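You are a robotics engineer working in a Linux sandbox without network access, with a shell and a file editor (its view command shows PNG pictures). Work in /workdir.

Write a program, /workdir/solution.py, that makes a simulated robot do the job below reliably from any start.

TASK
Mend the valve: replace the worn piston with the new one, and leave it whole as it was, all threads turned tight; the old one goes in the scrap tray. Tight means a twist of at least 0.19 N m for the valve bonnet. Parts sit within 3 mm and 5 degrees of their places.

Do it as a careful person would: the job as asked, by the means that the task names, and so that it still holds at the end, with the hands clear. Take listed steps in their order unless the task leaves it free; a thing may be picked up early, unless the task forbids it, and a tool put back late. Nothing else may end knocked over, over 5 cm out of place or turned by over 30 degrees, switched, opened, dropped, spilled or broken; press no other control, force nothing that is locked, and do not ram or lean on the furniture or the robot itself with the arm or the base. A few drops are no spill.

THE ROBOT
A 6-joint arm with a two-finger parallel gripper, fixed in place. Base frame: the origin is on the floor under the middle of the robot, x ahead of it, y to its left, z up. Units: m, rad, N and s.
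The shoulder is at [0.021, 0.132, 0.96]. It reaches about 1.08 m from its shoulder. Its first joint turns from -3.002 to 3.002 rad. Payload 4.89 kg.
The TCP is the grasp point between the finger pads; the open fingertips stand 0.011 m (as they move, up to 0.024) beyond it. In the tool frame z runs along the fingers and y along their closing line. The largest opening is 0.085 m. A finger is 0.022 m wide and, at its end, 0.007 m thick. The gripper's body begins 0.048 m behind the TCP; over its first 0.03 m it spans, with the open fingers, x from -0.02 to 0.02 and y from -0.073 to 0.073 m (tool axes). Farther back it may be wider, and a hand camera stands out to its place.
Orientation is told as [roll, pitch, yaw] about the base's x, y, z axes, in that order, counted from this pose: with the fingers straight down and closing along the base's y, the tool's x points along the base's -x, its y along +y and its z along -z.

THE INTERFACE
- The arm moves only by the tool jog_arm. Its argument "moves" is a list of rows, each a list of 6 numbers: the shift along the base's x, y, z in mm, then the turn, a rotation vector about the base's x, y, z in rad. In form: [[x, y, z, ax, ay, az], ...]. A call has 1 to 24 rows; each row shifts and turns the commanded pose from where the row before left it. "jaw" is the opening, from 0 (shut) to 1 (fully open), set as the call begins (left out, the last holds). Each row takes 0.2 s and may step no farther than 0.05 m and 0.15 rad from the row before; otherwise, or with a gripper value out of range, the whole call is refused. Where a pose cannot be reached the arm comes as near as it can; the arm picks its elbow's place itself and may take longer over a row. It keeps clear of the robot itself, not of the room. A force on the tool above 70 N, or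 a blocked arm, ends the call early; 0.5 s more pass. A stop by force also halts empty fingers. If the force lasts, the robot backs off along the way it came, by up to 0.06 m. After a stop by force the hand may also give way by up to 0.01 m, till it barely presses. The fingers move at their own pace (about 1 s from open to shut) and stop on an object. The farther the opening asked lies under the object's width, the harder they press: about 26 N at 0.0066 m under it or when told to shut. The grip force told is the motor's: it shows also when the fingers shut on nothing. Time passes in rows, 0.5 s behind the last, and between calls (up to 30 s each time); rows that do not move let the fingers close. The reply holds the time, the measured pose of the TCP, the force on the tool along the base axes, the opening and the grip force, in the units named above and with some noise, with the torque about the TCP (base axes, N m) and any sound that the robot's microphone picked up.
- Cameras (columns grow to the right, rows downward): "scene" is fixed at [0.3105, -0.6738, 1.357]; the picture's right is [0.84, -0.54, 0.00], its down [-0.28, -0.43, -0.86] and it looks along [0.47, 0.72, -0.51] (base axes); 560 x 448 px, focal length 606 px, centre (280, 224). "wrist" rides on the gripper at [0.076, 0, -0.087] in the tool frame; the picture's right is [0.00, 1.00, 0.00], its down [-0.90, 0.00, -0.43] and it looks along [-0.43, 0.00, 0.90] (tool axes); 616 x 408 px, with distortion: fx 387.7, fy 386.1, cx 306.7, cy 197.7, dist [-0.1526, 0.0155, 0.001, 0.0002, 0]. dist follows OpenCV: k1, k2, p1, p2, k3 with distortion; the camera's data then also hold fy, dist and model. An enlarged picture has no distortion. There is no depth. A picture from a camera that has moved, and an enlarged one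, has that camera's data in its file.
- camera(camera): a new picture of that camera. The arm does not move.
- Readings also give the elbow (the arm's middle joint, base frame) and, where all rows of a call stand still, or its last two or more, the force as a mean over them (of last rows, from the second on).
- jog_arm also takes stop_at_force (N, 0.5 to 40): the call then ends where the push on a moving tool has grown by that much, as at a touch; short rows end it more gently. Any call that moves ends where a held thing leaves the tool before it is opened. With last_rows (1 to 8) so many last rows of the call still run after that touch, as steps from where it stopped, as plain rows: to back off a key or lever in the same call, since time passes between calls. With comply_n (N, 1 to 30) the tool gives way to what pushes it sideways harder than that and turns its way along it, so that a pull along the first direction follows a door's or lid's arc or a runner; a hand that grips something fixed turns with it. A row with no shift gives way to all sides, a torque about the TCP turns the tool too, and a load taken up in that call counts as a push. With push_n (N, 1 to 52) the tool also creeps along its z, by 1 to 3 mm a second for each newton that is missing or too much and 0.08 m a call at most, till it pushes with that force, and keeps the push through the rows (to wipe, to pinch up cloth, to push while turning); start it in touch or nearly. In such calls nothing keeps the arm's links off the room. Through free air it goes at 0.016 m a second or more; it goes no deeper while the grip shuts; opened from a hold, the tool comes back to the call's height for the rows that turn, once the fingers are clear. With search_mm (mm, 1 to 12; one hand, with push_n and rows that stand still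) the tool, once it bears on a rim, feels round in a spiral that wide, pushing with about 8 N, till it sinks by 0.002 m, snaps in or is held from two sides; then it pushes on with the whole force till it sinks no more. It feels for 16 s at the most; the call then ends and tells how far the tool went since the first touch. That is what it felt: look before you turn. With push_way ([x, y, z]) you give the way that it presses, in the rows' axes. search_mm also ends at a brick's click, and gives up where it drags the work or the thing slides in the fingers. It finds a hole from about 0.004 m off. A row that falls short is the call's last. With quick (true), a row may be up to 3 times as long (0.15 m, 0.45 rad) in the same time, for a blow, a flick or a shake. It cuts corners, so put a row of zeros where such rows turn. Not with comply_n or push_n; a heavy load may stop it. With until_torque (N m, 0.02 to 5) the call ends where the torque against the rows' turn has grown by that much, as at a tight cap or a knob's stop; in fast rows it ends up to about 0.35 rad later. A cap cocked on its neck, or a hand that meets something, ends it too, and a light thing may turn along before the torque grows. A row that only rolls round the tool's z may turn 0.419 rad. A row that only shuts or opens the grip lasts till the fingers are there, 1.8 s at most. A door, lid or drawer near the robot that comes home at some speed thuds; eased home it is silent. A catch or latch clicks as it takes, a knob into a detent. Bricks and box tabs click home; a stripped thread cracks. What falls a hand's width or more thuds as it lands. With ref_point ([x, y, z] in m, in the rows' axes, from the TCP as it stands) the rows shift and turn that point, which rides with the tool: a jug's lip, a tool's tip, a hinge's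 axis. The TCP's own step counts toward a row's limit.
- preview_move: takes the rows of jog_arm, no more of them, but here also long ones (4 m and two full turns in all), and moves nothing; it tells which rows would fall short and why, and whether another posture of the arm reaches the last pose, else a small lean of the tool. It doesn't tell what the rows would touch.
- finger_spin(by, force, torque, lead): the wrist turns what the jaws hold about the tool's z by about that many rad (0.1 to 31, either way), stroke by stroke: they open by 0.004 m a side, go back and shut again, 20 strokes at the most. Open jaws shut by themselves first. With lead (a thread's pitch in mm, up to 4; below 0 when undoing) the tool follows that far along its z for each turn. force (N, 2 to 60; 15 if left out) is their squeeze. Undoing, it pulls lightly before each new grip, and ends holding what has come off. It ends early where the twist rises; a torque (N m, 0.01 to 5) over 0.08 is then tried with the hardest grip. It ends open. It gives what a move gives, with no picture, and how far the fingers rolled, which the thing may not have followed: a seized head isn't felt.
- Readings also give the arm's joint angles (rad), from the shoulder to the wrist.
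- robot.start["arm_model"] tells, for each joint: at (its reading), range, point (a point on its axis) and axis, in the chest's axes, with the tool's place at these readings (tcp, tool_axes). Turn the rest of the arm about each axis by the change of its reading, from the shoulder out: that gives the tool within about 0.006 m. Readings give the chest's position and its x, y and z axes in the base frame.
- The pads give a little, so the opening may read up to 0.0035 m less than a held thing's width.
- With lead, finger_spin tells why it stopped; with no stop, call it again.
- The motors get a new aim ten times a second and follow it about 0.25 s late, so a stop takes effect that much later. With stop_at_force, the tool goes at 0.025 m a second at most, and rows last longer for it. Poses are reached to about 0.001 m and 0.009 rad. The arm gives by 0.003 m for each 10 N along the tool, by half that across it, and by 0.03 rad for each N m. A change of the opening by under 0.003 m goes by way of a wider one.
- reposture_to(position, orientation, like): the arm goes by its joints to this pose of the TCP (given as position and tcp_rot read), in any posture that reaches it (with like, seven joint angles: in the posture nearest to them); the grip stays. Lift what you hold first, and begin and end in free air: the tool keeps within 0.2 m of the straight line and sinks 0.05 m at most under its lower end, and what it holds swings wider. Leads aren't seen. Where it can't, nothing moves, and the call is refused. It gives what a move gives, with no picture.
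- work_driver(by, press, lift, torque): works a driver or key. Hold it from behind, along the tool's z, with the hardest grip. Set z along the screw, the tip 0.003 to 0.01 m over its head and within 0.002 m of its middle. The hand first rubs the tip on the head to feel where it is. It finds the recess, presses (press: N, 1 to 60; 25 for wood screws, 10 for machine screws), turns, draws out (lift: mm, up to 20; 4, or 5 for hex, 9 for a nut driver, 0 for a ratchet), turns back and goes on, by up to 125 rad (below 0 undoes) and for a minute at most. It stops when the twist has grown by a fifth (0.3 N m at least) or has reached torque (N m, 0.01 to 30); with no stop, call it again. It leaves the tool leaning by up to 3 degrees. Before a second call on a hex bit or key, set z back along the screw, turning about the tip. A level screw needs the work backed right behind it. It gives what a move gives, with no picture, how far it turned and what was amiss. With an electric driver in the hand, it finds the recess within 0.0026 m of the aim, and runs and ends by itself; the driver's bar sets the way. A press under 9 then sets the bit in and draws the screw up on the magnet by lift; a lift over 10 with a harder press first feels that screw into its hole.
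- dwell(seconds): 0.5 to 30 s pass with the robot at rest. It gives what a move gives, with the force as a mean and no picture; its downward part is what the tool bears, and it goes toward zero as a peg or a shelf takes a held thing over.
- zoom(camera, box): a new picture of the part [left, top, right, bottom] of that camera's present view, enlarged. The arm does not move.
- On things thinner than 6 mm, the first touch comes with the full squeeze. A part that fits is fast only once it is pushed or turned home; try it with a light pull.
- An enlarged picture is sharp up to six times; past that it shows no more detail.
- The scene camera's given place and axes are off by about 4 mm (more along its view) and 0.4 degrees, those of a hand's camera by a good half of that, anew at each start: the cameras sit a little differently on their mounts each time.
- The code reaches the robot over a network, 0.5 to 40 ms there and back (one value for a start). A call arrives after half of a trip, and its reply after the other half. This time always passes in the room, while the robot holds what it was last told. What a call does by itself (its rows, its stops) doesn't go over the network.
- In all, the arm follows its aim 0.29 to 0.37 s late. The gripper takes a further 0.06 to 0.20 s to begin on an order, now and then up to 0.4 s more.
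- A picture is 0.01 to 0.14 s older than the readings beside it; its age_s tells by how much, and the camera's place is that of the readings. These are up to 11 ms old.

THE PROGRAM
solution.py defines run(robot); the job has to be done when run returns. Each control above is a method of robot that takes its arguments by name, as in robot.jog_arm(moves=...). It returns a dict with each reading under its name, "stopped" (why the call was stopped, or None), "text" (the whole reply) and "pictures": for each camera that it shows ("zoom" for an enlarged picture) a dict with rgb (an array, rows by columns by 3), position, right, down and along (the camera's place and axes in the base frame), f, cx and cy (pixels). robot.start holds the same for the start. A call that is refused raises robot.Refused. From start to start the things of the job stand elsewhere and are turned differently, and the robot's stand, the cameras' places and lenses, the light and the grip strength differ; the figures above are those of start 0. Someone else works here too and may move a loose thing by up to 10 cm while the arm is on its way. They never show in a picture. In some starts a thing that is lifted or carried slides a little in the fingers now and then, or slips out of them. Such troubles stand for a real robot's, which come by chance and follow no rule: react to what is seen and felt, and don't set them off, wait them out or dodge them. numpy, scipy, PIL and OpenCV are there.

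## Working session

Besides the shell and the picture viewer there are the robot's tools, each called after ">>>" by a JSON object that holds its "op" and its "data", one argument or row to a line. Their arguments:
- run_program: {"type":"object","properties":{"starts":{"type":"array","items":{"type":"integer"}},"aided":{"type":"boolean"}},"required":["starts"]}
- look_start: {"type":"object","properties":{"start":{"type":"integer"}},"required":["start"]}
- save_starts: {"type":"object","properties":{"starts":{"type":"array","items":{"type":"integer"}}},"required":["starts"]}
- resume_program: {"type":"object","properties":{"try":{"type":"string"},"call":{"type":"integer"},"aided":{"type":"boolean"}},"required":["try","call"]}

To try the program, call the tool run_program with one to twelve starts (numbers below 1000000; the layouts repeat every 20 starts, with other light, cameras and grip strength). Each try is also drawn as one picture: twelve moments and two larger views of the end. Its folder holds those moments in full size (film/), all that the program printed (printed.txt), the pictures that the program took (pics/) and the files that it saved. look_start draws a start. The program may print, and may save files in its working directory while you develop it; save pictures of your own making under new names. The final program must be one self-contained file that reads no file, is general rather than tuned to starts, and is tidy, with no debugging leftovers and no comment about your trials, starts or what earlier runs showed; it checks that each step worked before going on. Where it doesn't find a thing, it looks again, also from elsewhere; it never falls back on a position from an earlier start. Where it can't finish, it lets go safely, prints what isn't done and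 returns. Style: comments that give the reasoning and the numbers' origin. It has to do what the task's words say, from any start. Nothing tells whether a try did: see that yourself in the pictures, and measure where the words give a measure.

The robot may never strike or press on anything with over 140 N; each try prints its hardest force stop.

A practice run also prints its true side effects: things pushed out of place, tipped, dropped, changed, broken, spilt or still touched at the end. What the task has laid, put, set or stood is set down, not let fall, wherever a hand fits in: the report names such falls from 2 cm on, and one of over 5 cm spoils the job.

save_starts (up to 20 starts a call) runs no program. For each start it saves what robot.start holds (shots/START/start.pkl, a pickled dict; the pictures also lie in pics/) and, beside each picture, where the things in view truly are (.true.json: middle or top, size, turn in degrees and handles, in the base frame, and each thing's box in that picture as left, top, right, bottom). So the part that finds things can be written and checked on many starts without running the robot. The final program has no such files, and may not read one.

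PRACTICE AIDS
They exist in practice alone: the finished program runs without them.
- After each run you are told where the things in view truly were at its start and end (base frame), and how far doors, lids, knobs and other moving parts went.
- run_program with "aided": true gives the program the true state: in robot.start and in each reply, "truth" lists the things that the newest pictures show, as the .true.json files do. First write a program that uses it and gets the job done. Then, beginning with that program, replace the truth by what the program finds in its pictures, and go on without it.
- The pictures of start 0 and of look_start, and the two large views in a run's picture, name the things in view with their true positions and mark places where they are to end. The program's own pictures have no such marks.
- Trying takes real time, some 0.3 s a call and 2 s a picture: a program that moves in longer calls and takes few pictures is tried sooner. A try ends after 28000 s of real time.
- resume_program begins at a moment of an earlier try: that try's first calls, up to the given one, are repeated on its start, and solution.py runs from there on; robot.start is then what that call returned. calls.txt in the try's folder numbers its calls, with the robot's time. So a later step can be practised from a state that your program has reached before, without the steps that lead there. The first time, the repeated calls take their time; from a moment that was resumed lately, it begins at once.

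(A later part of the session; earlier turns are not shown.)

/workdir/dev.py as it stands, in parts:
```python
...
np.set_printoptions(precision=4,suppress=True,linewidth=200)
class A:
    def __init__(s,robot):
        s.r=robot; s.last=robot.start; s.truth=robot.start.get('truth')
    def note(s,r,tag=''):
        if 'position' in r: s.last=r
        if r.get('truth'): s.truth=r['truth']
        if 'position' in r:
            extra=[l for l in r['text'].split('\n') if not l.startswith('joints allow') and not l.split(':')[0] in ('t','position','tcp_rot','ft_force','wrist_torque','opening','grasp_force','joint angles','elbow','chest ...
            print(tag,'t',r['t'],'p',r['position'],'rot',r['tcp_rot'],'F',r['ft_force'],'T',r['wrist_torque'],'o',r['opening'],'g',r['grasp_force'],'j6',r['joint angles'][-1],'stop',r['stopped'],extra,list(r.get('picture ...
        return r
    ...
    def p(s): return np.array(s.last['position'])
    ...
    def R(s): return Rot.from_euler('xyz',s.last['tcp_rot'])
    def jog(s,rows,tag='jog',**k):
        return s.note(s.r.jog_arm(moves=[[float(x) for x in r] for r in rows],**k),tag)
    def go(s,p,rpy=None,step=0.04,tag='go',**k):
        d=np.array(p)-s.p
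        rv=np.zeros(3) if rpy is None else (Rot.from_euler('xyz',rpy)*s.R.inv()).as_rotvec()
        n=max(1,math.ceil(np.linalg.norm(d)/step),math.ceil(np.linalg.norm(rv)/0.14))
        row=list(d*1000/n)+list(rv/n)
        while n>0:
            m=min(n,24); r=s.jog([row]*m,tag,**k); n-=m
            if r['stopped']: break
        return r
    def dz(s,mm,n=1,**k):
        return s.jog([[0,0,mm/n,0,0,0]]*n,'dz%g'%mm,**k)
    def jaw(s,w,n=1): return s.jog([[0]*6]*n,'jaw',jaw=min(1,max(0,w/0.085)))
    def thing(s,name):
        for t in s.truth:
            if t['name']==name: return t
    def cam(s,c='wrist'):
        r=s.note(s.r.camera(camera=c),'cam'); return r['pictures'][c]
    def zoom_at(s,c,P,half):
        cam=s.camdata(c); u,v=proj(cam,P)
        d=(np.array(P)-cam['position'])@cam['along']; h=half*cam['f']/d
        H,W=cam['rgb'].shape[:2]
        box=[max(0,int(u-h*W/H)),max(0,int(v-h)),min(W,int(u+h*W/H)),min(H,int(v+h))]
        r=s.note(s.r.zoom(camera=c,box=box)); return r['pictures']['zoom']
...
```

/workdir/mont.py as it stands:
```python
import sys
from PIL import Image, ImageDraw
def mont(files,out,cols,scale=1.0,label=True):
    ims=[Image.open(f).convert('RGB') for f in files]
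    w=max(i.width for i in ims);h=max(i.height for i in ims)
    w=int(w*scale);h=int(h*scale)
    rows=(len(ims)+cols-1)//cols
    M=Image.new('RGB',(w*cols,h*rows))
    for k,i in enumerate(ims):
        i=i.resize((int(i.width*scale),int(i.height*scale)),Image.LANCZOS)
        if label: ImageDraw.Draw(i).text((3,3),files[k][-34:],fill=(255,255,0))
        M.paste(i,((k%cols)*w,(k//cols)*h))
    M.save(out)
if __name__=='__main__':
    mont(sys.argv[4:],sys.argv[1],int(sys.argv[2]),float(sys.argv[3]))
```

View /workdir/v/a.png

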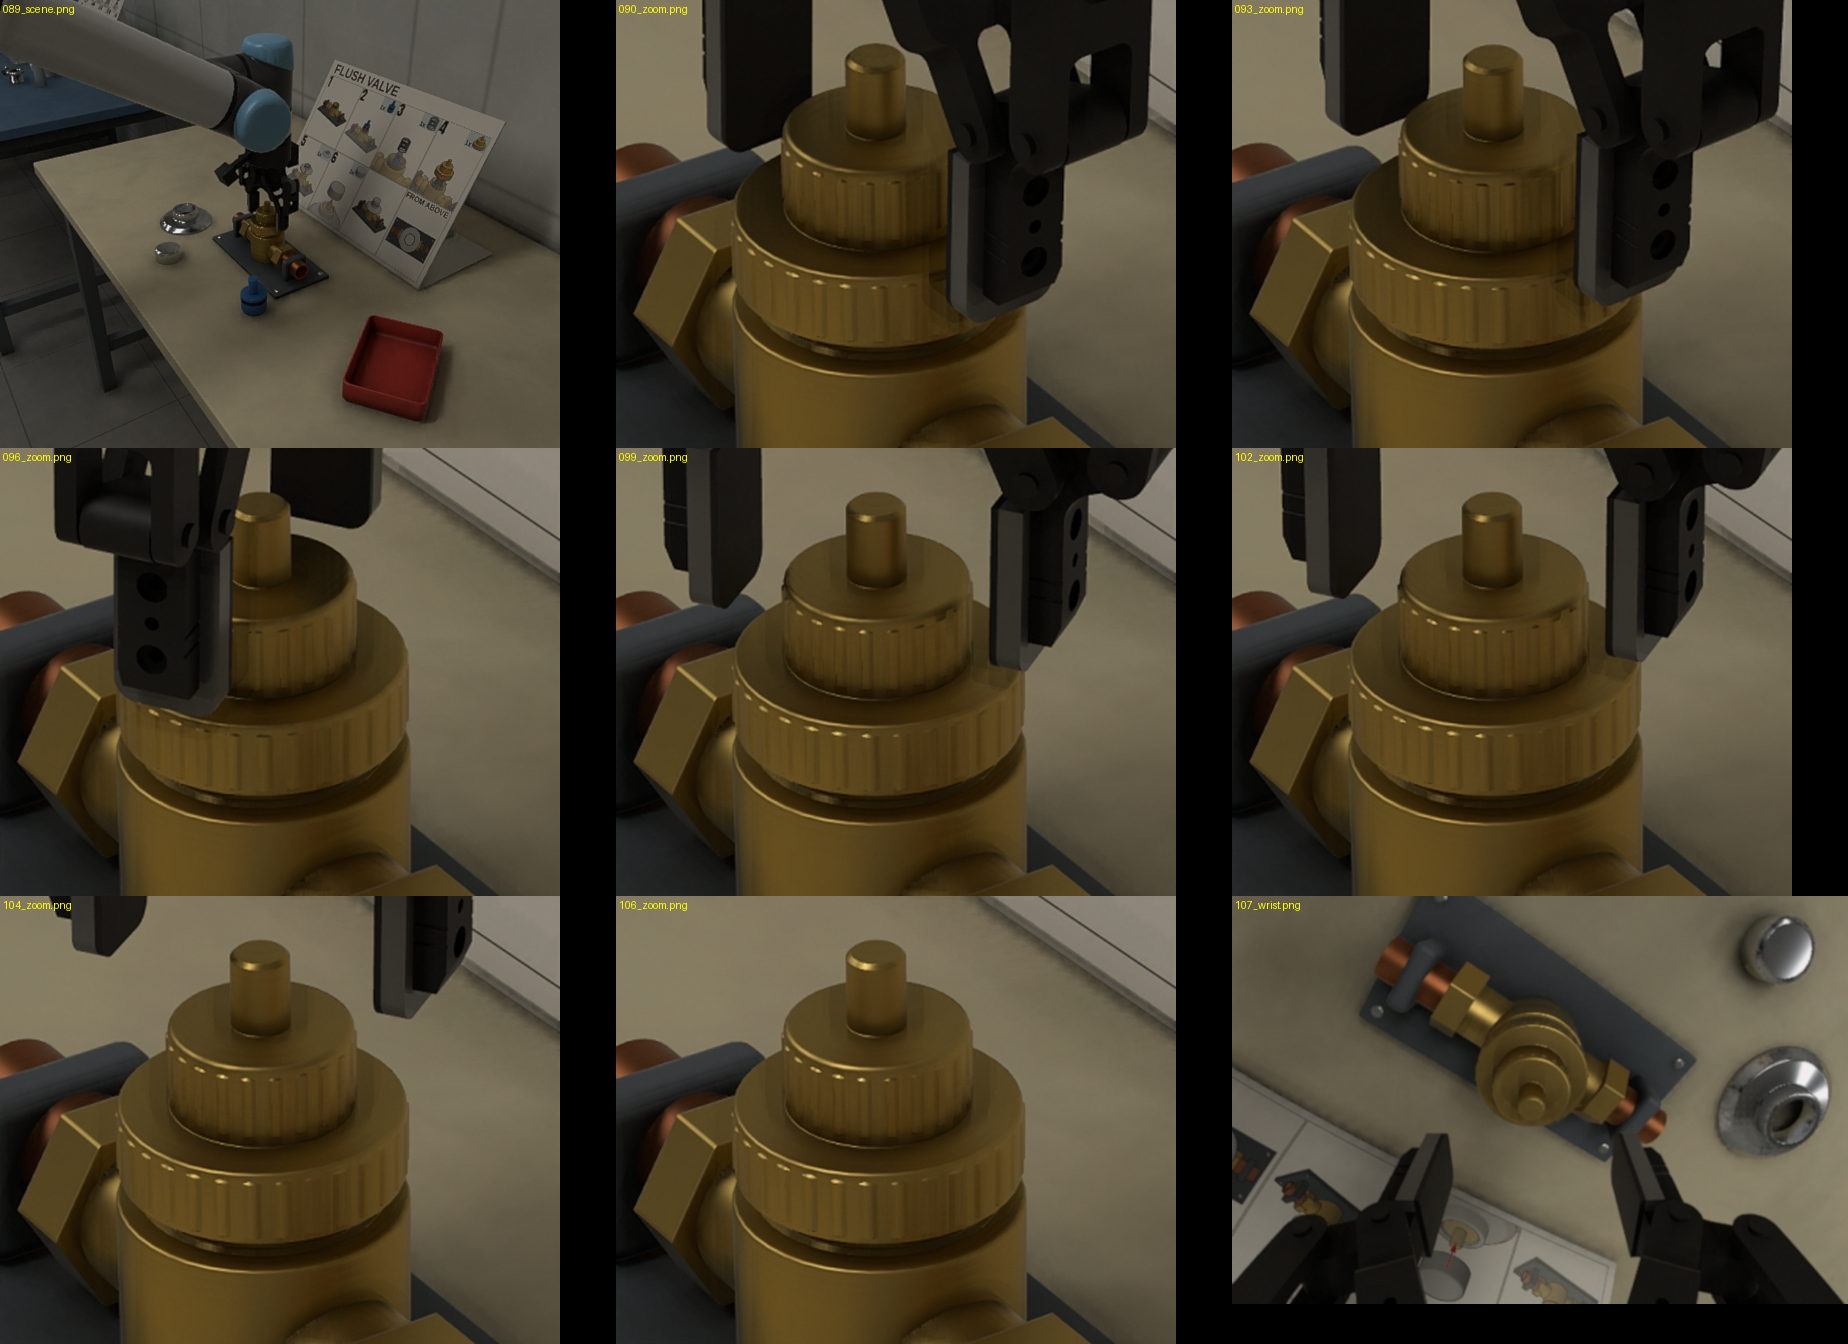

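```bash
cd /workdir; python3 - <<'EOF'
s=open('dev.py').read()
s=s.replace("s.r=robot; s.last=robot.start; s.truth=robot.start.get('truth')","s.r=robot; s.last=robot.start; s.truth=robot.start.get('truth')\n        if 'position' not in s.last: s.last=robot.dwell(seconds=0.5)\n        s.cp=s.p.copy(); s.cR=s.R")
s=s.replace("""        return s.note(s.r.jog_arm(moves=[[float(x) for x in r] for r in rows],**k),tag)""","""        r=s.note(s.r.jog_arm(moves=[[float(x) for x in r] for r in rows],**k),tag)
        if r['stopped'] or k.get('push_n') or k.get('comply_n'):
            s.cp=s.p.copy(); s.cR=s.R
        else:
            for row in rows:
                s.cp=s.cp+np.array(row[:3])/1000; s.cR=Rot.from_rotvec(row[3:])*s.cR
        return r""")
s=s.replace("d=np.array(p)-s.p\n","d=np.array(p)-s.cp\n").replace("*s.R.inv())","*s.cR.inv())")
s=s.replace("    def dz(s","""    def spin(s,ang,dz=0,step=0.4,**k):
        n=math.ceil(abs(ang)/step); return s.jog([[0,0,dz/n,0,0,ang/n]]*n,'spin%g'%ang,**k)
    def dz(s""")
s=s.replace("'stop',r['stopped'],","'stop',bool(r['stopped']),").replace(",list(r.get('pictures',{})))",")")
s=s.replace("    def thing(s,name):","    def tr(s,*names):\n        print('  TRUTH',[(t['name'],t.get('centre'),t.get('size'),t.get('yaw'),t.get('tilt')) for t in s.truth if any(n in t['name'] for n in names)])\n    def thing(s,name):")
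open('dev.py','w').write(s)
EOF
cat > exp.py <<'EOF'
def put(a,xy,zc,ztop=0.93):
    a.go([a.cp[0],a.cp[1],ztop],[0,0,0]); a.go([xy[0],xy[1],ztop],[0,0,0]); a.go([xy[0],xy[1],zc+0.012],[0,0,0])
    a.dz(-20,10,stop_at_force=3)
def run(robot):
    a=A(robot); V=np.array([0.79,0.1,0])
    a.jaw(0.075); a.dz(15); a.jaw(0.05)
    for i in range(5):
        a.spin(-2.85 if i==0 else -5.7); a.jaw(0)
        a.spin(5.7,1.8); a.dz(2.5); r=a.jog([[0]*6]*2)
        a.cam('scene'); a.tr('bonnet')
        if r['ft_force'][2]>-3: 
            a.dz(3); r=a.jog([[0]*6]*2)
            if r['ft_force'][2]>-3: break
            a.dz(-3)
        a.dz(-2.5); a.jaw(0.05)
    a.dz(20,4); a.zoom_at('scene',V+[0,0,0.82],0.045);a.tr('bonnet','spring','piston')
    a.dz(40,4); a.spin(-2.85); a.zoom_at('scene',V+[0,0,0.81],0.045);a.tr('bonnet','spring','piston')
    a.cam()
    put(a,(0.84,0.3),0.778); a.jaw(0.085); a.dz(150,5)
    a.go(V+[0,0,0.90],[0,0,0]); a.zoom_at('wrist',V+[0,0,0.80],0.04);a.tr('bonnet','spring','piston')
    a.zoom_at('scene',V+[0,0,0.81],0.035)
EOF
cat dev.py exp.py > solution.py
```

```text
(no output)
```

>>> {"op": "resume_program", "data": {
  "try": "004_start0",
  "call": 43,
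  "aided": true
}}

```text
start 0: the program ran to its end; ended at 155 s after 72 calls; force stops 0; side effects: none; picture: runs/007_start0/film.png
truly, at the start (base frame, m): new piston middle [0.694, -0.01, 0.771], turned 69.0 degrees; chrome rose middle [0.79, 0.1, 0.821], turned -90.0 degrees; push knob middle [0.79, 0.1, 0.848], turned -90.0 degrees; scrap top [0.782, -0.239, 0.744], turned -145.0 degrees
truly, at the end (base frame, m): new piston middle [0.694, -0.01, 0.771], turned 69.0 degrees; valve spring middle [0.79, 0.1, 0.813], turned -90.0 degrees; chrome rose middle [0.724, 0.299, 0.754], turned -90.0 degrees; valve bonnet middle [0.838, 0.301, 0.765], turned -91.0 degrees; push knob middle [0.641, 0.2, 0.752], turned -90.0 degrees; worn piston middle [0.79, 0.1, 0.797], turned -90.0 degrees; scrap top [0.782, -0.239, 0.744], turned -145.0 degrees; valve leaflet middle [1.036, 0.092, 0.873], turned -89.0 degrees; scrap tray middle [0.782, -0.239, 0.757], turned -145.0 degrees
.7883, 0.1012, 0.8704] rot [0.003, -0.002, 2.852] F [-0.3, -0.1, -0.8] T [0.04, 0.02, 0.01] o 0.038 g 25.5 j6 -2.896 stop False []
  TRUTH [('new piston', [0.694, -0.01, 0.771], [0.042, 0.042, 0.062], 69.0, 0), ('valve spring', [0.79, 0.1, 0.813], [0.026, 0.026, 0.026], -90.0, 0), ('valve bonnet', [0.789, 0.101, 0.857], [0.059, 0.059, 0.05], 72.0, 0), ('worn piston', [0.79, 0.1, 0.797], [0.042, 0.042, 0.062], -90.0, 0)]
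dz40 t 140.5 p [0.7879, 0.101, 0.9104] rot [0.003, -0.002, 2.852] F [0.4, 0.8, -2.2] T [0.02, -0.04, 0.01] o 0.038 g 25.3 j6 -2.896 stop False []
spin-2.85 t 142.8 p [0.7881, 0.1011, 0.9108] rot [0.0, -0.002, 0.011] F [-0.7, 0.9, -1.4] T [0.02, 0.0, -0.03] o 0.038 g 25.7 j6 -0.056 stop False []
  TRUTH [('new piston', [0.694, -0.01, 0.771], [0.042, 0.042, 0.062], 69.0, 0), ('valve spring', [0.79, 0.1, 0.813], [0.026, 0.026, 0.026], -90.0, 0), ('valve bonnet', [0.787, 0.101, 0.897], [0.059, 0.059, 0.05], -91.0, 0), ('worn piston', [0.79, 0.1, 0.797], [0.042, 0.042, 0.062], -90.0, 0)]
go t 144.0 p [0.7883, 0.1018, 0.9279] rot [0.0, -0.001, 0.002] F [0.1, -0.4, -1.2] T [-0.02, -0.04, 0.0] o 0.038 g 25.7 j6 -0.045 stop False []
go t 146.0 p [0.8405, 0.3009, 0.9281] rot [0.0, 0.0, 0.002] F [0.3, 0.3, -1.4] T [-0.03, -0.01, -0.03] o 0.038 g 25.5 j6 0.206 stop False []
go t 147.5 p [0.8378, 0.3004, 0.7887] rot [0.0, -0.001, 0.002] F [0.3, -0.9, -2.7] T [-0.01, -0.02, 0.0] o 0.038 g 25.7 j6 0.206 stop False []
dz-20 t 149.5 p [0.8392, 0.3008, 0.7787] rot [0.0, -0.001, 0.002] F [-0.1, -0.2, -1.7] T [0.01, -0.03, 0.02] o 0.038 g 25.4 j6 0.206 stop True ["stopped in row 7: the force on the tool changed by as much as was asked; the commanded pose now lies on the row's line, as far along as the tool got"]
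jaw t 151.3 p [0.8393, 0.3008, 0.779] rot [0.0, -0.001, 0.002] F [0.3, 0.8, -0.3] T [-0.01, -0.01, 0.02] o 0.0853 g 0.0 j6 0.206 stop False ['mean force: [-0.03, 0.1, -0.34]']
dz150 t 153.0 p [0.8383, 0.3004, 0.93] rot [0.002, -0.001, 0.002] F [-0.1, 0.8, -0.4] T [0.04, -0.02, 0.01] o 0.0853 g 0.1 j6 0.206 stop False []
go t 154.9 p [0.7877, 0.0997, 0.8989] rot [0.003, -0.002, 0.002] F [-0.4, -0.2, -0.9] T [0.01, 0.03, 0.01] o 0.0853 g 0.0 j6 -0.049 stop False []
  TRUTH [('new piston', [0.694, -0.01, 0.771], [0.042, 0.042, 0.062], 69.0, 0), ('valve spring', [0.79, 0.1, 0.813], [0.026, 0.026, 0.026], -90.0, 0), ('valve bonnet', [0.838, 0.301, 0.765], [0.059, 0.059, 0.05], -91.0, 0), ('worn piston', [0.79, 0.1, 0.797], [0.042, 0.042, 0.062], -90.0, 0)]
```

```bash
cd /workdir; d=$(ls -d runs/* | tail -1); cut -c1-300 $d/printed.txt | head -36; tail -1 $d/calls.txt; python3 mont.py v/a.png 3 1.0 $(ls $d/pics/*.png | tail -6)
```

```text
jaw t 54.4 p [0.7893, 0.1001, 0.8235] rot [0.0, 0.002, 0.0] F [0.8, -0.8, -0.4] T [-0.01, 0.01, 0.0] o 0.0756 g 0.2 j6 -0.047 stop False ['mean force: [0.06, 0.27, -0.1]']
dz15 t 55.4 p [0.7891, 0.1003, 0.8381] rot [0.0, 0.002, 0.0] F [-0.2, 0.0, -0.7] T [0.02, 0.0, 0.0] o 0.0756 g 0.1 j6 -0.047 stop False []
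jaw t 56.7 p [0.789, 0.1004, 0.8381] rot [0.0, 0.002, 0.0] F [1.1, 1.3, -0.3] T [-0.03, -0.03, 0.04] o 0.0495 g 0.0 j6 -0.047 stop False ['mean force: [-0.02, 0.05, -0.11]']
spin-2.85 t 59.0 p [0.7886, 0.1006, 0.8381] rot [0.0, -0.004, -2.848] F [0.5, 0.5, 0.0] T [-0.02, -0.01, 0.0] o 0.0495 g 0.0 j6 2.803 stop False []
jaw t 61.1 p [0.7889, 0.0997, 0.8392] rot [0.002, -0.002, -2.85] F [0.9, -4.1, 3.1] T [0.04, 0.0, 0.09] o 0.0372 g 25.3 j6 2.803 stop False ['mean force: [0.39, -2.92, 1.63]']
spin5.7 t 64.9 p [0.789, 0.1003, 0.8407] rot [0.0, -0.002, 2.855] F [2.8, -0.9, 4.3] T [0.05, 0.07, -0.06] o 0.0372 g 24.8 j6 -2.901 stop False []
dz2.5 t 65.9 p [0.789, 0.1003, 0.8407] rot [0.0, -0.002, 2.859] F [4.0, -2.1, -1.4] T [0.01, 0.03, -0.07] o 0.0372 g 26.0 j6 -2.904 stop False []
jog t 67.0 p [0.789, 0.1003, 0.8407] rot [0.0, -0.002, 2.859] F [4.1, -1.4, -1.0] T [0.0, -0.03, -0.02] o 0.0372 g 25.4 j6 -2.904 stop False ['mean force: [4.67, -1.43, -1.75]']
  TRUTH [('valve bonnet', [0.79, 0.1, 0.827], [0.059, 0.059, 0.05], -123.0, 0)]
dz3 t 68.0 p [0.789, 0.1003, 0.8407] rot [0.0, -0.002, 2.859] F [6.2, -1.1, -7.9] T [0.0, -0.08, -0.05] o 0.0372 g 25.3 j6 -2.904 stop False []
jog t 69.2 p [0.789, 0.1003, 0.8407] rot [0.0, -0.002, 2.859] F [5.4, -1.0, -6.9] T [0.0, -0.09, -0.04] o 0.0372 g 26.0 j6 -2.904 stop False ['mean force: [5.92, -1.42, -7.96]']
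dz-3 t 70.1 p [0.789, 0.1003, 0.8407] rot [0.0, -0.002, 2.859] F [5.3, -1.6, -0.8] T [0.03, 0.0, -0.01] o 0.0372 g 25.6 j6 -2.904 stop False []
dz-2.5 t 71.0 p [0.789, 0.1003, 0.8407] rot [0.0, -0.002, 2.859] F [3.6, -2.2, 3.0] T [0.01, 0.04, -0.03] o 0.0372 g 26.2 j6 -2.904 stop False []
jaw t 72.6 p [0.789, 0.1003, 0.8407] rot [0.0, -0.002, 2.861] F [0.2, -0.1, 0.1] T [-0.01, 0.02, 0.04] o 0.0496 g 0.0 j6 -2.908 stop False ['mean force: [0.1, -0.32, 0.09]']
spin-5.7 t 76.3 p [0.7891, 0.1016, 0.8394] rot [0.0, -0.002, -2.848] F [-0.3, -0.2, 0.0] T [0.02, 0.01, 0.03] o 0.0496 g 0.1 j6 2.805 stop False []
jaw t 78.4 p [0.7895, 0.1, 0.8408] rot [0.005, -0.002, -2.845] F [-1.4, -3.1, 3.1] T [-0.11, -0.11, -0.07] o 0.0375 g 25.5 j6 2.8 stop False ['mean force: [-0.24, -2.79, 2.69]']
spin5.7 t 82.1 p [0.7895, 0.1003, 0.8424] rot [0.0, 0.005, 2.848] F [3.0, -2.9, 3.1] T [0.01, -0.02, 0.01] o 0.0375 g 25.1 j6 -2.894 stop False []
dz2.5 t 83.0 p [0.7895, 0.1003, 0.8424] rot [0.0, 0.005, 2.852] F [4.2, -5.1, -1.7] T [0.02, -0.09, 0.0] o 0.0375 g 25.6 j6 -2.897 stop False []
jog t 84.2 p [0.7896, 0.1003, 0.8424] rot [0.0, 0.005, 2.852] F [3.4, -3.9, -1.6] T [0.0, -0.1, -0.05] o 0.0375 g 25.8 j6 -2.897 stop False ['mean force: [3.94, -4.55, -2.59]']
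  TRUTH [('valve bonnet', [0.79, 0.1, 0.829], [0.059, 0.059, 0.05], -159.0, 0)]
dz3 t 85.2 p [0.7895, 0.1003, 0.8424] rot [0.0, 0.005, 2.852] F [7.2, -2.9, -6.6] T [0.02, -0.12, -0.03] o 0.0375 g 25.6 j6 -2.897 stop False []
jog t 86.3 p [0.7895, 0.1003, 0.8424] rot [0.0, 0.005, 2.852] F [6.9, -3.0, -5.4] T [0.02, -0.13, -0.05] o 0.0375 g 25.8 j6 -2.897 stop False ['mean force: [7.08, -2.64, -6.49]']
dz-3 t 87.3 p [0.7895, 0.1003, 0.8424] rot [0.0, 0.005, 2.852] F [3.7, -2.0, -0.8] T [0.04, -0.06, -0.07] o 0.0375 g 25.8 j6 -2.897 stop False []
dz-2.5 t 88.2 p [0.7895, 0.1003, 0.8424] rot [0.0, 0.005, 2.852] F [0.8, -0.5, 2.9] T [0.0, -0.01, 0.0] o 0.0375 g 25.6 j6 -2.897 stop False []
jaw t 89.8 p [0.7895, 0.1003, 0.8424] rot [0.0, 0.005, 2.852] F [-1.5, -1.0, 0.5] T [-0.05, -0.01, -0.03] o 0.0504 g 0.0 j6 -2.897 stop False ['mean force: [-0.17, -0.38, 0.02]']
spin-5.7 t 93.5 p [0.7889, 0.1013, 0.8414] rot [0.0, -0.002, -2.846] F [0.0, 0.0, 0.6] T [0.02, 0.04, 0.0] o 0.0504 g 0.0 j6 2.803 stop False []
jaw t 94.8 p [0.7894, 0.1, 0.8424] rot [0.002, 0.0, -2.848] F [1.3, -4.4, 0.2] T [-0.01, 0.0, 0.04] o 0.0376 g 25.8 j6 2.803 stop False ['mean force: [0.64, -2.7, 1.0]']
spin5.7 t 98.6 p [0.7893, 0.1001, 0.8443] rot [0.0, 0.002, 2.85] F [4.7, -2.4, 3.8] T [0.04, 0.03, -0.05] o 0.0376 g 26.0 j6 -2.896 stop False []
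dz2.5 t 99.5 p [0.7893, 0.1001, 0.8443] rot [0.0, 0.002, 2.854] F [3.7, -5.0, 0.3] T [0.05, -0.02, -0.03] o 0.0376 g 26.0 j6 -2.899 stop False []
jog t 100.7 p [0.7893, 0.1001, 0.8443] rot [0.0, 0.002, 2.854] F [3.0, -5.0, 0.1] T [0.01, -0.03, -0.03] o 0.0376 g 26.1 j6 -2.899 stop False ['mean force: [3.23, -4.52, -0.59]']
  TRUTH [('valve bonnet', [0.79, 0.1, 0.83], [0.059, 0.059, 0.05], 144.0, 0)]
dz3 t 101.7 p [0.7893, 0.1001, 0.8443] rot [0.0, 0.002, 2.854] F [5.0, -1.1, -6.8] T [0.0, -0.11, -0.06] o 0.0376 g 25.6 j6 -2.901 stop False []
jog t 102.8 p [0.7893, 0.1001, 0.8443] rot [0.0, 0.002, 2.854] F [3.7, -1.7, -6.2] T [0.01, -0.13, -0.05] o 0.0376 g 26.2 j6 -2.901 stop False ['mean force: [4.55, -1.4, -6.04]']
dz-3 t 103.7 p [0.7893, 0.1001, 0.8443] rot [0.0, 0.002, 2.854] F [0.5, -3.9, -2.4] T [0.02, -0.1, -0.02] o 0.0376 g 26.2 j6 -2.901 stop False []
dz-2.5 t 104.7 p [0.7893, 0.1001, 0.8443] rot [0.0, 0.002, 2.854] F [1.6, -1.6, 4.0] T [0.05, -0.01, -0.05] o 0.0376 g 25.9 j6 -2.901 stop False []
jaw t 106.4 p [0.7893, 0.1, 0.8443] rot [0.0, 0.0, 2.854] F [0.3, -0.7, 0.8] T [0.02, 0.01, 0.02] o 0.0503 g 0.0 j6 -2.901 stop False ['mean force: [0.16, -0.26, -0.01]']
115 155.1 s zoom
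```

View /workdir/v/a.png

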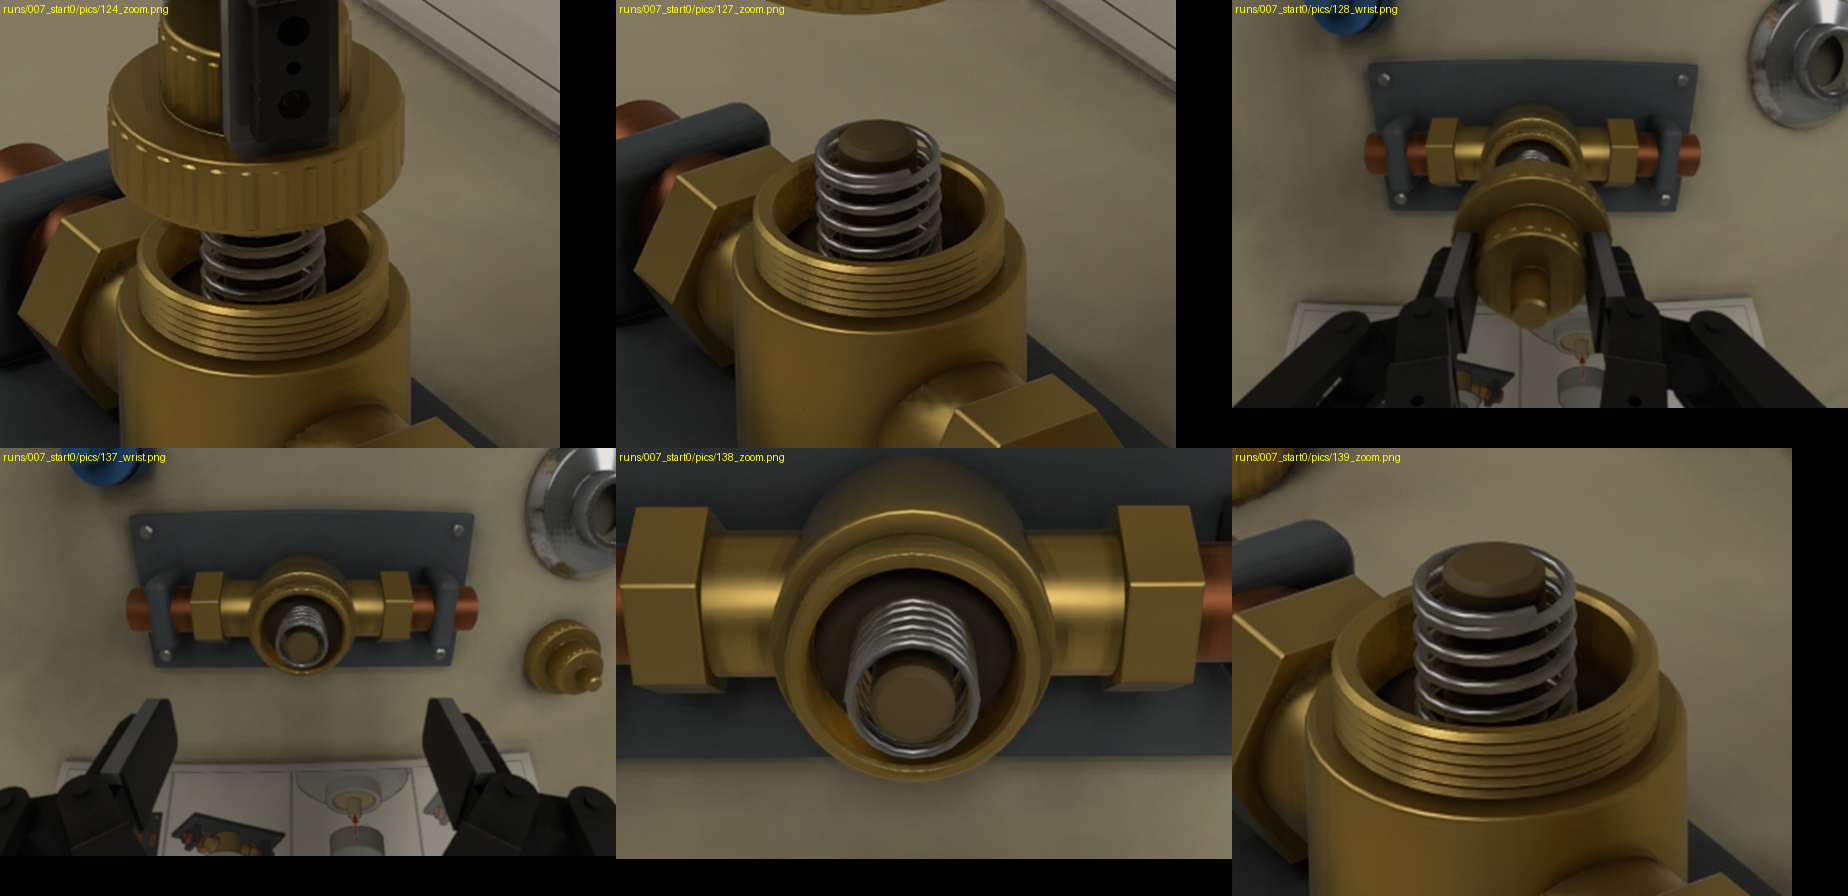

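```bash
cd /workdir; d=runs/007_start0; cut -c1-150 $d/printed.txt | sed -n '37,58p' | grep -v '^jog'
python3 - <<'EOF'
s=open('dev.py').read()
s=s.replace("print(tag,'t',r['t'],","extra=[e[:60] if e.startswith('stopped in row') else e for e in extra]\n            if not s.quiet or r['stopped'] or any('heard' in e for e in extra): print(tag,'t',r['t'],").replace("class A:","class A:\n    quiet=False")
s=s.replace("    def tr(s","""    def travel(s,p,ztop=0.92):
        s.quiet=True
        s.go([s.cp[0],s.cp[1],max(ztop,s.cp[2])],[0,0,0]); s.go([p[0],p[1],s.cp[2]],[0,0,0]); s.go(p,[0,0,0]); s.quiet=False; s.settle(p)
    def settle(s,p):
        for i in range(3):
            e=np.array(p)-s.p
            if np.abs(e).max()<0.0005: break
            s.quiet=True; s.jog([list(e*1000*0.8)+[0,0,0]],'settle'); s.quiet=False
        print('settled',i,s.p-p,s.cp-p,s.last['tcp_rot'])
    def tr(s""")
open('dev.py','w').write(s)
EOF
cat > exp.py <<'EOF'
def run(robot):
    a=A(robot); V=np.array([0.79,0.1,0]); N=('spring','piston')
    a.jaw(0.045); a.travel(V+[0,0,0.8375],0.9)
    a.jaw(0.019); a.zoom_at('scene',V+[0,0,0.81],0.035); a.dz(3); a.dz(40,4); a.zoom_at('wrist',a.p+[0,0,-0.02],0.04); a.tr(*N)
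    a.travel([0.64,0.12,0.79]); a.dz(-20,12,stop_at_force=2); a.jaw(0.045); a.dz(60,3); a.cam(); a.tr(*N)
    a.travel(V+[0,0,0.89]); a.zoom_at('wrist',V+[0,0,0.80],0.04)
    a.jaw(0.035); a.travel(V+[0,0,0.8375],0.89); a.jaw(0)
    for i in range(5): a.dz(2)
    a.dz(50,5); a.zoom_at('scene',V+[0,0,0.83],0.05); a.cam(); a.tr(*N)
    a.travel([0.782,-0.239,0.83]); a.dz(-30,15,stop_at_force=3); a.jaw(0.04); a.dz(60,3); a.cam(); a.tr(*N)
    a.travel(V+[0,0,0.89]); a.zoom_at('wrist',V+[0,0,0.80],0.04)
    a.travel([0.694,-0.01,0.85]); a.cam(); a.travel([0.694,-0.01,0.8115],0.85); a.jaw(0)
    a.travel(V+[0,0,0.89]); a.cam(); a.tr(*N)
    for i in range(14):
        r=a.dz(-4,2,stop_at_force=8)
        if r['stopped']: break
    a.cam('scene'); a.tr(*N)
EOF
cat dev.py exp.py > solution.py
```

```text
spin-5.7 t 110.2 p [0.7874, 0.1004, 0.842] rot [0.0, -0.005, -2.843] F [0.1, -1.3, 0.4] T [-0.02, -0.04, -0.04] o 0.0503 g 0.0 j6 2.798 stop False []
jaw t 112.2 p [0.7877, 0.0995, 0.8443] rot [0.002, -0.004, -2.845] F [0.6, -3.8, 4.9] T [0.09, 0.04, -0.02] o 0.0376 g 25.3 j6 2.8 stop False ['mean f
spin5.7 t 115.9 p [0.7881, 0.1008, 0.8448] rot [0.002, -0.002, 2.855] F [-2.1, -0.7, 2.2] T [-0.01, -0.04, 0.0] o 0.0376 g 25.4 j6 -2.901 stop False [
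dz2.5 t 116.9 p [0.7881, 0.1011, 0.8449] rot [0.004, -0.002, 2.855] F [-0.8, -2.4, -1.4] T [-0.04, 0.04, -0.03] o 0.0376 g 25.2 j6 -2.899 stop False [
  TRUTH [('valve bonnet', [0.79, 0.1, 0.831], [0.059, 0.059, 0.05], 108.0, 0)]
dz3 t 119.0 p [0.7881, 0.1014, 0.8474] rot [0.004, -0.003, 2.853] F [-1.8, -2.6, -2.2] T [-0.05, 0.05, 0.01] o 0.0376 g 26.1 j6 -2.897 stop False []
dz-3 t 121.1 p [0.7879, 0.1011, 0.8457] rot [0.002, -0.002, 2.853] F [-0.9, -1.4, -1.3] T [-0.05, 0.04, 0.0] o 0.0376 g 25.3 j6 -2.897 stop False []
dz-2.5 t 122.0 p [0.7878, 0.1012, 0.8448] rot [0.0, 0.0, 2.853] F [-1.2, -1.7, 2.3] T [0.04, 0.01, 0.03] o 0.0376 g 25.1 j6 -2.899 stop False []
jaw t 123.6 p [0.788, 0.1009, 0.8441] rot [0.0, 0.0, 2.853] F [-0.2, 0.6, 0.6] T [-0.01, -0.01, -0.01] o 0.0502 g 0.1 j6 -2.899 stop False ['mean forc
spin-5.7 t 127.3 p [0.7885, 0.1012, 0.8441] rot [0.002, -0.004, -2.847] F [-0.1, 0.2, 0.1] T [0.0, 0.02, -0.01] o 0.0502 g 0.0 j6 2.801 stop False []
jaw t 129.4 p [0.7888, 0.1003, 0.8449] rot [0.003, -0.002, -2.848] F [-0.1, -3.6, 3.1] T [0.01, 0.03, 0.05] o 0.038 g 25.8 j6 2.805 stop False ['mean 
spin5.7 t 133.1 p [0.7888, 0.1007, 0.8451] rot [0.003, -0.002, 2.852] F [0.0, -0.2, -0.9] T [0.02, -0.03, -0.02] o 0.038 g 25.7 j6 -2.897 stop False [
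dz2.5 t 134.0 p [0.7884, 0.1009, 0.8472] rot [0.004, 0.002, 2.852] F [0.4, -1.1, -2.4] T [-0.03, -0.09, 0.03] o 0.038 g 25.6 j6 -2.896 stop False []
  TRUTH [('valve bonnet', [0.79, 0.101, 0.833], [0.059, 0.059, 0.05], 72.0, 0)]
dz3 t 136.2 p [0.7886, 0.1012, 0.8502] rot [0.002, -0.002, 2.852] F [-0.1, 0.0, -1.4] T [-0.01, 0.0, 0.0] o 0.038 g 26.1 j6 -2.896 stop False []
dz20 t 138.8 p [0.7883, 0.1012, 0.8704] rot [0.003, -0.002, 2.852] F [-0.3, -0.1, -0.8] T [0.04, 0.02, 0.01] o 0.038 g 25.5 j6 -2.896 stop False []
  TRUTH [('new piston', [0.694, -0.01, 0.771], [0.042, 0.042, 0.062], 69.0, 0), ('valve spring', [0.79, 0.1, 0.813], [0.026, 0.026, 0.026], -90.0, 0),
dz40 t 140.5 p [0.7879, 0.101, 0.9104] rot [0.003, -0.002, 2.852] F [0.4, 0.8, -2.2] T [0.02, -0.04, 0.01] o 0.038 g 25.3 j6 -2.896 stop False []
```

>>> {"op": "resume_program", "data": {
  "try": "007_start0",
  "call": 115,
  "aided": true
}}

```text
start 0: the program ran to its end; ended at 246 s after 90 calls; force stops 0; side effects: fv piston is still touched; picture: runs/008_start0/film.png
truly, at the start (base frame, m): new piston middle [0.694, -0.01, 0.771], turned 69.0 degrees; chrome rose middle [0.79, 0.1, 0.821], turned -90.0 degrees; push knob middle [0.79, 0.1, 0.848], turned -90.0 degrees; scrap top [0.782, -0.239, 0.744], turned -145.0 degrees
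truly, at the end (base frame, m): new piston middle [0.79, 0.099, 0.797], turned 69.0 degrees; valve spring middle [0.64, 0.12, 0.753], turned -90.0 degrees; chrome rose middle [0.724, 0.299, 0.754], turned -90.0 degrees; valve bonnet middle [0.838, 0.301, 0.765], turned -93.0 degrees; push knob middle [0.641, 0.2, 0.752], turned -90.0 degrees; worn piston middle [0.781, -0.239, 0.775], turned -90.0 degrees; scrap top [0.782, -0.239, 0.744], turned -145.0 degrees; valve leaflet middle [1.036, 0.092, 0.873], turned -89.0 degrees; scrap tray middle [0.782, -0.239, 0.757], turned -145.0 degrees
-0.005, 0.0]
  TRUTH [('new piston', [0.79, 0.099, 0.85], [0.042, 0.042, 0.062], 69.0, 0), ('valve spring', [0.64, 0.12, 0.753], [0.026, 0.026, 0.026], -90.0, 0), ('worn piston', [0.781, -0.239, 0.775], [0.042, 0.042, 0.062], -90.0, 0)]
dz-4 t 231.0 p [0.79, 0.0995, 0.8863] rot [0.002, -0.005, 0.0] F [-0.2, 0.6, -0.7] T [-0.01, -0.05, -0.01] o 0.0155 g 25.6 j6 -0.049 stop False []
dz-4 t 232.1 p [0.7902, 0.0994, 0.882] rot [0.002, -0.005, 0.0] F [0.0, -0.1, -0.9] T [0.01, 0.04, -0.02] o 0.0155 g 25.8 j6 -0.049 stop False []
dz-4 t 233.2 p [0.7903, 0.0993, 0.8771] rot [0.002, -0.005, 0.0] F [0.4, 0.5, -0.4] T [0.0, -0.04, -0.01] o 0.0155 g 26.0 j6 -0.049 stop False []
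dz-4 t 234.4 p [0.79, 0.0995, 0.8734] rot [0.002, -0.005, 0.0] F [-0.5, -0.5, -0.6] T [0.02, 0.02, 0.04] o 0.0155 g 25.6 j6 -0.049 stop False []
dz-4 t 235.5 p [0.7896, 0.0992, 0.8701] rot [0.005, -0.007, 0.0] F [1.0, 1.5, -0.2] T [0.09, -0.02, 0.01] o 0.0155 g 25.6 j6 -0.051 stop False []
dz-4 t 236.7 p [0.7899, 0.0993, 0.8664] rot [0.003, -0.005, 0.0] F [-1.1, 1.7, -0.4] T [0.07, -0.01, -0.03] o 0.0155 g 25.8 j6 -0.051 stop False []
dz-4 t 237.8 p [0.7901, 0.0992, 0.8617] rot [0.003, -0.005, 0.0] F [-1.2, 0.7, 0.0] T [0.0, 0.01, 0.01] o 0.0155 g 26.0 j6 -0.049 stop False []
dz-4 t 238.9 p [0.7899, 0.0991, 0.858] rot [0.006, -0.007, 0.0] F [1.1, 2.1, 1.0] T [0.1, -0.01, 0.0] o 0.0155 g 25.8 j6 -0.051 stop False []
dz-4 t 240.1 p [0.7899, 0.099, 0.8545] rot [0.006, -0.009, 0.002] F [1.3, 2.5, 0.0] T [0.11, -0.08, -0.01] o 0.0155 g 25.6 j6 -0.051 stop False []
dz-4 t 241.2 p [0.7899, 0.0991, 0.8504] rot [0.003, -0.005, 0.0] F [0.0, 0.6, 0.6] T [0.02, 0.01, 0.01] o 0.0155 g 25.2 j6 -0.051 stop False []
dz-4 t 242.4 p [0.79, 0.0992, 0.8455] rot [0.003, -0.005, 0.0] F [0.1, 0.4, -0.3] T [0.01, -0.02, -0.02] o 0.0155 g 25.9 j6 -0.049 stop False []
dz-4 t 243.5 p [0.79, 0.0991, 0.8423] rot [0.002, -0.005, 0.0] F [0.5, 0.9, -0.1] T [0.02, 0.02, -0.02] o 0.0155 g 25.6 j6 -0.049 stop False []
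dz-4 t 244.6 p [0.7897, 0.0995, 0.8378] rot [0.004, -0.007, 0.0] F [0.1, 1.2, -0.4] T [0.02, -0.01, -0.02] o 0.0155 g 25.7 j6 -0.049 stop False []
dz-4 t 245.8 p [0.7897, 0.0992, 0.8373] rot [0.004, -0.005, 0.0] F [-1.8, -0.1, 7.3] T [0.03, 0.09, -0.01] o 0.0155 g 25.8 j6 -0.049 stop False []
  TRUTH [('new piston', [0.79, 0.099, 0.797], [0.042, 0.042, 0.062], 69.0, 0), ('valve spring', [0.64, 0.12, 0.753], [0.026, 0.026, 0.026], -90.0, 0), ('worn piston', [0.781, -0.239, 0.775], [0.042, 0.042, 0.062], -90.0, 0)]
```

```bash
cd /workdir; d=$(ls -d runs/* | tail -1); cut -c1-300 $d/printed.txt | head -32; tail -1 $d/calls.txt; python3 mont.py v/a.png 4 0.8 $(ls $d/pics/*.png | tail -16)
```

```text
jaw t 155.5 p [0.787, 0.0999, 0.8989] rot [0.002, -0.003, 0.003] F [1.1, 0.8, -0.8] T [-0.02, -0.01, 0.01] o 0.0452 g 0.0 j6 -0.052 stop False ['mean force: [-0.11, 0.04, 0.21]']
settled 1 [-0.0001 -0.0002  0.    ] [-0.0016  0.     -0.0016] [-0.005, 0.0, -0.005]
jaw t 161.5 p [0.7903, 0.1003, 0.8376] rot [-0.005, 0.0, -0.005] F [0.1, 0.4, -0.3] T [0.03, 0.01, -0.01] o 0.0252 g 22.4 j6 -0.04 stop False ['mean force: [0.04, 0.16, -0.01]']
dz3 t 162.6 p [0.7904, 0.1001, 0.8404] rot [-0.005, 0.0, -0.005] F [-0.2, 0.0, -0.4] T [-0.03, 0.01, 0.0] o 0.0252 g 22.8 j6 -0.04 stop False []
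dz40 t 164.1 p [0.791, 0.0998, 0.8809] rot [-0.005, 0.0, -0.005] F [0.0, 0.1, -0.4] T [-0.02, 0.02, -0.01] o 0.0252 g 22.6 j6 -0.04 stop False []
  TRUTH [('new piston', [0.694, -0.01, 0.771], [0.042, 0.042, 0.062], 69.0, 0), ('valve spring', [0.79, 0.099, 0.856], [0.026, 0.026, 0.026], -90.0, 0), ('worn piston', [0.79, 0.1, 0.797], [0.042, 0.042, 0.062], -90.0, 0)]
settled 1 [0.0003 0.0003 0.0001] [-0.0019  0.0002 -0.0026] [-0.005, 0.0, -0.005]
dz-20 t 171.8 p [0.6409, 0.1202, 0.7775] rot [-0.005, 0.0, -0.005] F [0.2, -0.5, 0.6] T [-0.04, -0.03, 0.0] o 0.0252 g 22.2 j6 -0.017 stop True ['stopped in row 9: the force on the tool changed by as much a']
jaw t 173.2 p [0.6408, 0.1203, 0.7775] rot [-0.005, 0.0, -0.005] F [0.3, 0.7, -0.9] T [-0.04, 0.0, -0.03] o 0.0448 g 0.0 j6 -0.017 stop False ['mean force: [0.11, -0.04, 0.08]']
dz60 t 174.5 p [0.6404, 0.1194, 0.8374] rot [-0.005, 0.0, -0.005] F [0.1, 0.1, 1.4] T [0.02, 0.01, 0.01] o 0.0448 g 0.1 j6 -0.017 stop False []
  TRUTH [('new piston', [0.694, -0.01, 0.771], [0.042, 0.042, 0.062], 69.0, 0), ('valve spring', [0.64, 0.12, 0.753], [0.026, 0.026, 0.026], -90.0, 0), ('worn piston', [0.79, 0.1, 0.797], [0.042, 0.042, 0.062], -90.0, 0)]
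settled 1 [ 0.0005 -0.0002  0.    ] [0.0015 0.     0.0005] [0.0, 0.007, 0.0]
jaw t 180.6 p [0.7905, 0.0998, 0.89] rot [0.0, 0.007, 0.0] F [0.2, 0.0, 0.0] T [0.03, -0.02, 0.0] o 0.0346 g 0.0 j6 -0.047 stop False ['mean force: [-0.14, 0.0, -0.03]']
settled 0 [-0.0001 -0.0002 -0.0001] [0. 0. 0.] [0.0, 0.007, 0.0]
jaw t 185.1 p [0.7899, 0.0998, 0.8374] rot [0.0, 0.005, 0.0] F [-0.2, 0.1, 1.0] T [-0.02, -0.01, 0.03] o 0.0158 g 25.6 j6 -0.047 stop False ['mean force: [0.11, 0.17, 0.03]']
dz2 t 186.1 p [0.7897, 0.0999, 0.8391] rot [0.0, 0.007, 0.0] F [-0.1, 0.2, 0.2] T [-0.02, -0.01, 0.0] o 0.0158 g 26.0 j6 -0.047 stop False []
dz2 t 187.0 p [0.7901, 0.1006, 0.8412] rot [-0.002, 0.007, 0.0] F [-0.2, 0.1, 0.6] T [-0.03, 0.01, 0.02] o 0.0158 g 25.0 j6 -0.045 stop False []
dz2 t 187.9 p [0.7907, 0.0998, 0.8434] rot [0.0, 0.007, 0.0] F [-1.4, -1.2, -1.5] T [-0.02, 0.0, 0.03] o 0.0158 g 26.1 j6 -0.047 stop False []
dz2 t 188.9 p [0.7904, 0.1004, 0.8457] rot [0.0, 0.005, 0.0] F [0.2, -0.4, 0.2] T [-0.02, 0.03, -0.02] o 0.0158 g 25.7 j6 -0.047 stop False []
dz2 t 189.8 p [0.7892, 0.1001, 0.848] rot [0.0, 0.005, 0.0] F [-0.8, -0.5, -1.5] T [0.02, -0.03, 0.02] o 0.0158 g 25.6 j6 -0.047 stop False []
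dz50 t 191.5 p [0.7893, 0.1003, 0.8983] rot [0.0, 0.005, 0.0] F [0.2, 0.4, 0.0] T [-0.03, 0.01, 0.03] o 0.0158 g 25.4 j6 -0.047 stop False []
  TRUTH [('new piston', [0.694, -0.01, 0.771], [0.042, 0.042, 0.062], 69.0, 0), ('valve spring', [0.64, 0.12, 0.753], [0.026, 0.026, 0.026], -90.0, 0), ('worn piston', [0.79, 0.1, 0.858], [0.042, 0.042, 0.062], -90.0, 0)]
settled 1 [ 0.0003 -0.0002 -0.0001] [-0.0006 -0.0005  0.0001] [0.0, 0.005, 0.0]
dz-30 t 199.9 p [0.7813, -0.2389, 0.8153] rot [0.0, 0.005, 0.0] F [0.3, -0.1, 1.0] T [-0.02, -0.01, -0.01] o 0.0158 g 25.5 j6 -0.497 stop True ['stopped in row 10: the force on the tool changed by as much ']
jaw t 201.3 p [0.7813, -0.2389, 0.8153] rot [0.0, 0.005, 0.0] F [-0.2, -0.3, -0.4] T [0.0, 0.02, 0.01] o 0.04 g 0.0 j6 -0.497 stop False ['mean force: [0.33, 0.08, 0.2]']
dz60 t 202.6 p [0.7814, -0.2389, 0.8752] rot [-0.002, 0.005, 0.0] F [0.4, -0.2, -0.3] T [0.0, -0.03, -0.02] o 0.04 g 0.1 j6 -0.497 stop False []
  TRUTH [('new piston', [0.694, -0.01, 0.771], [0.042, 0.042, 0.062], 69.0, 0), ('valve spring', [0.64, 0.12, 0.753], [0.026, 0.026, 0.026], -90.0, 0), ('worn piston', [0.781, -0.239, 0.775], [0.042, 0.042, 0.062], -90.0, 0)]
settled 2 [0.0008 0.0004 0.0001] [0.0004 0.0006 0.    ] [0.002, -0.005, 0.0]
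settled 2 [0.0001 0.0003 0.0007] [-0.0003 -0.      0.0025] [0.002, -0.005, 0.0]
settled 2 [ 0.0002  0.0003 -0.0004] [-0.0001  0.0002  0.0009] [0.002, -0.005, 0.0]
jaw t 223.1 p [0.6942, -0.0097, 0.8111] rot [0.002, -0.007, 0.0] F [-1.4, -0.2, -0.2] T [-0.01, 0.0, -0.03] o 0.0155 g 25.4 j6 -0.23 stop False ['mean force: [0.04, 0.25, 0.11]']
settled 2 [ 0.0002 -0.0006 -0.0001] [-0.0003 -0.001  -0.0001] [0.002, -0.005, 0.0]
205 245.8 s camera
```

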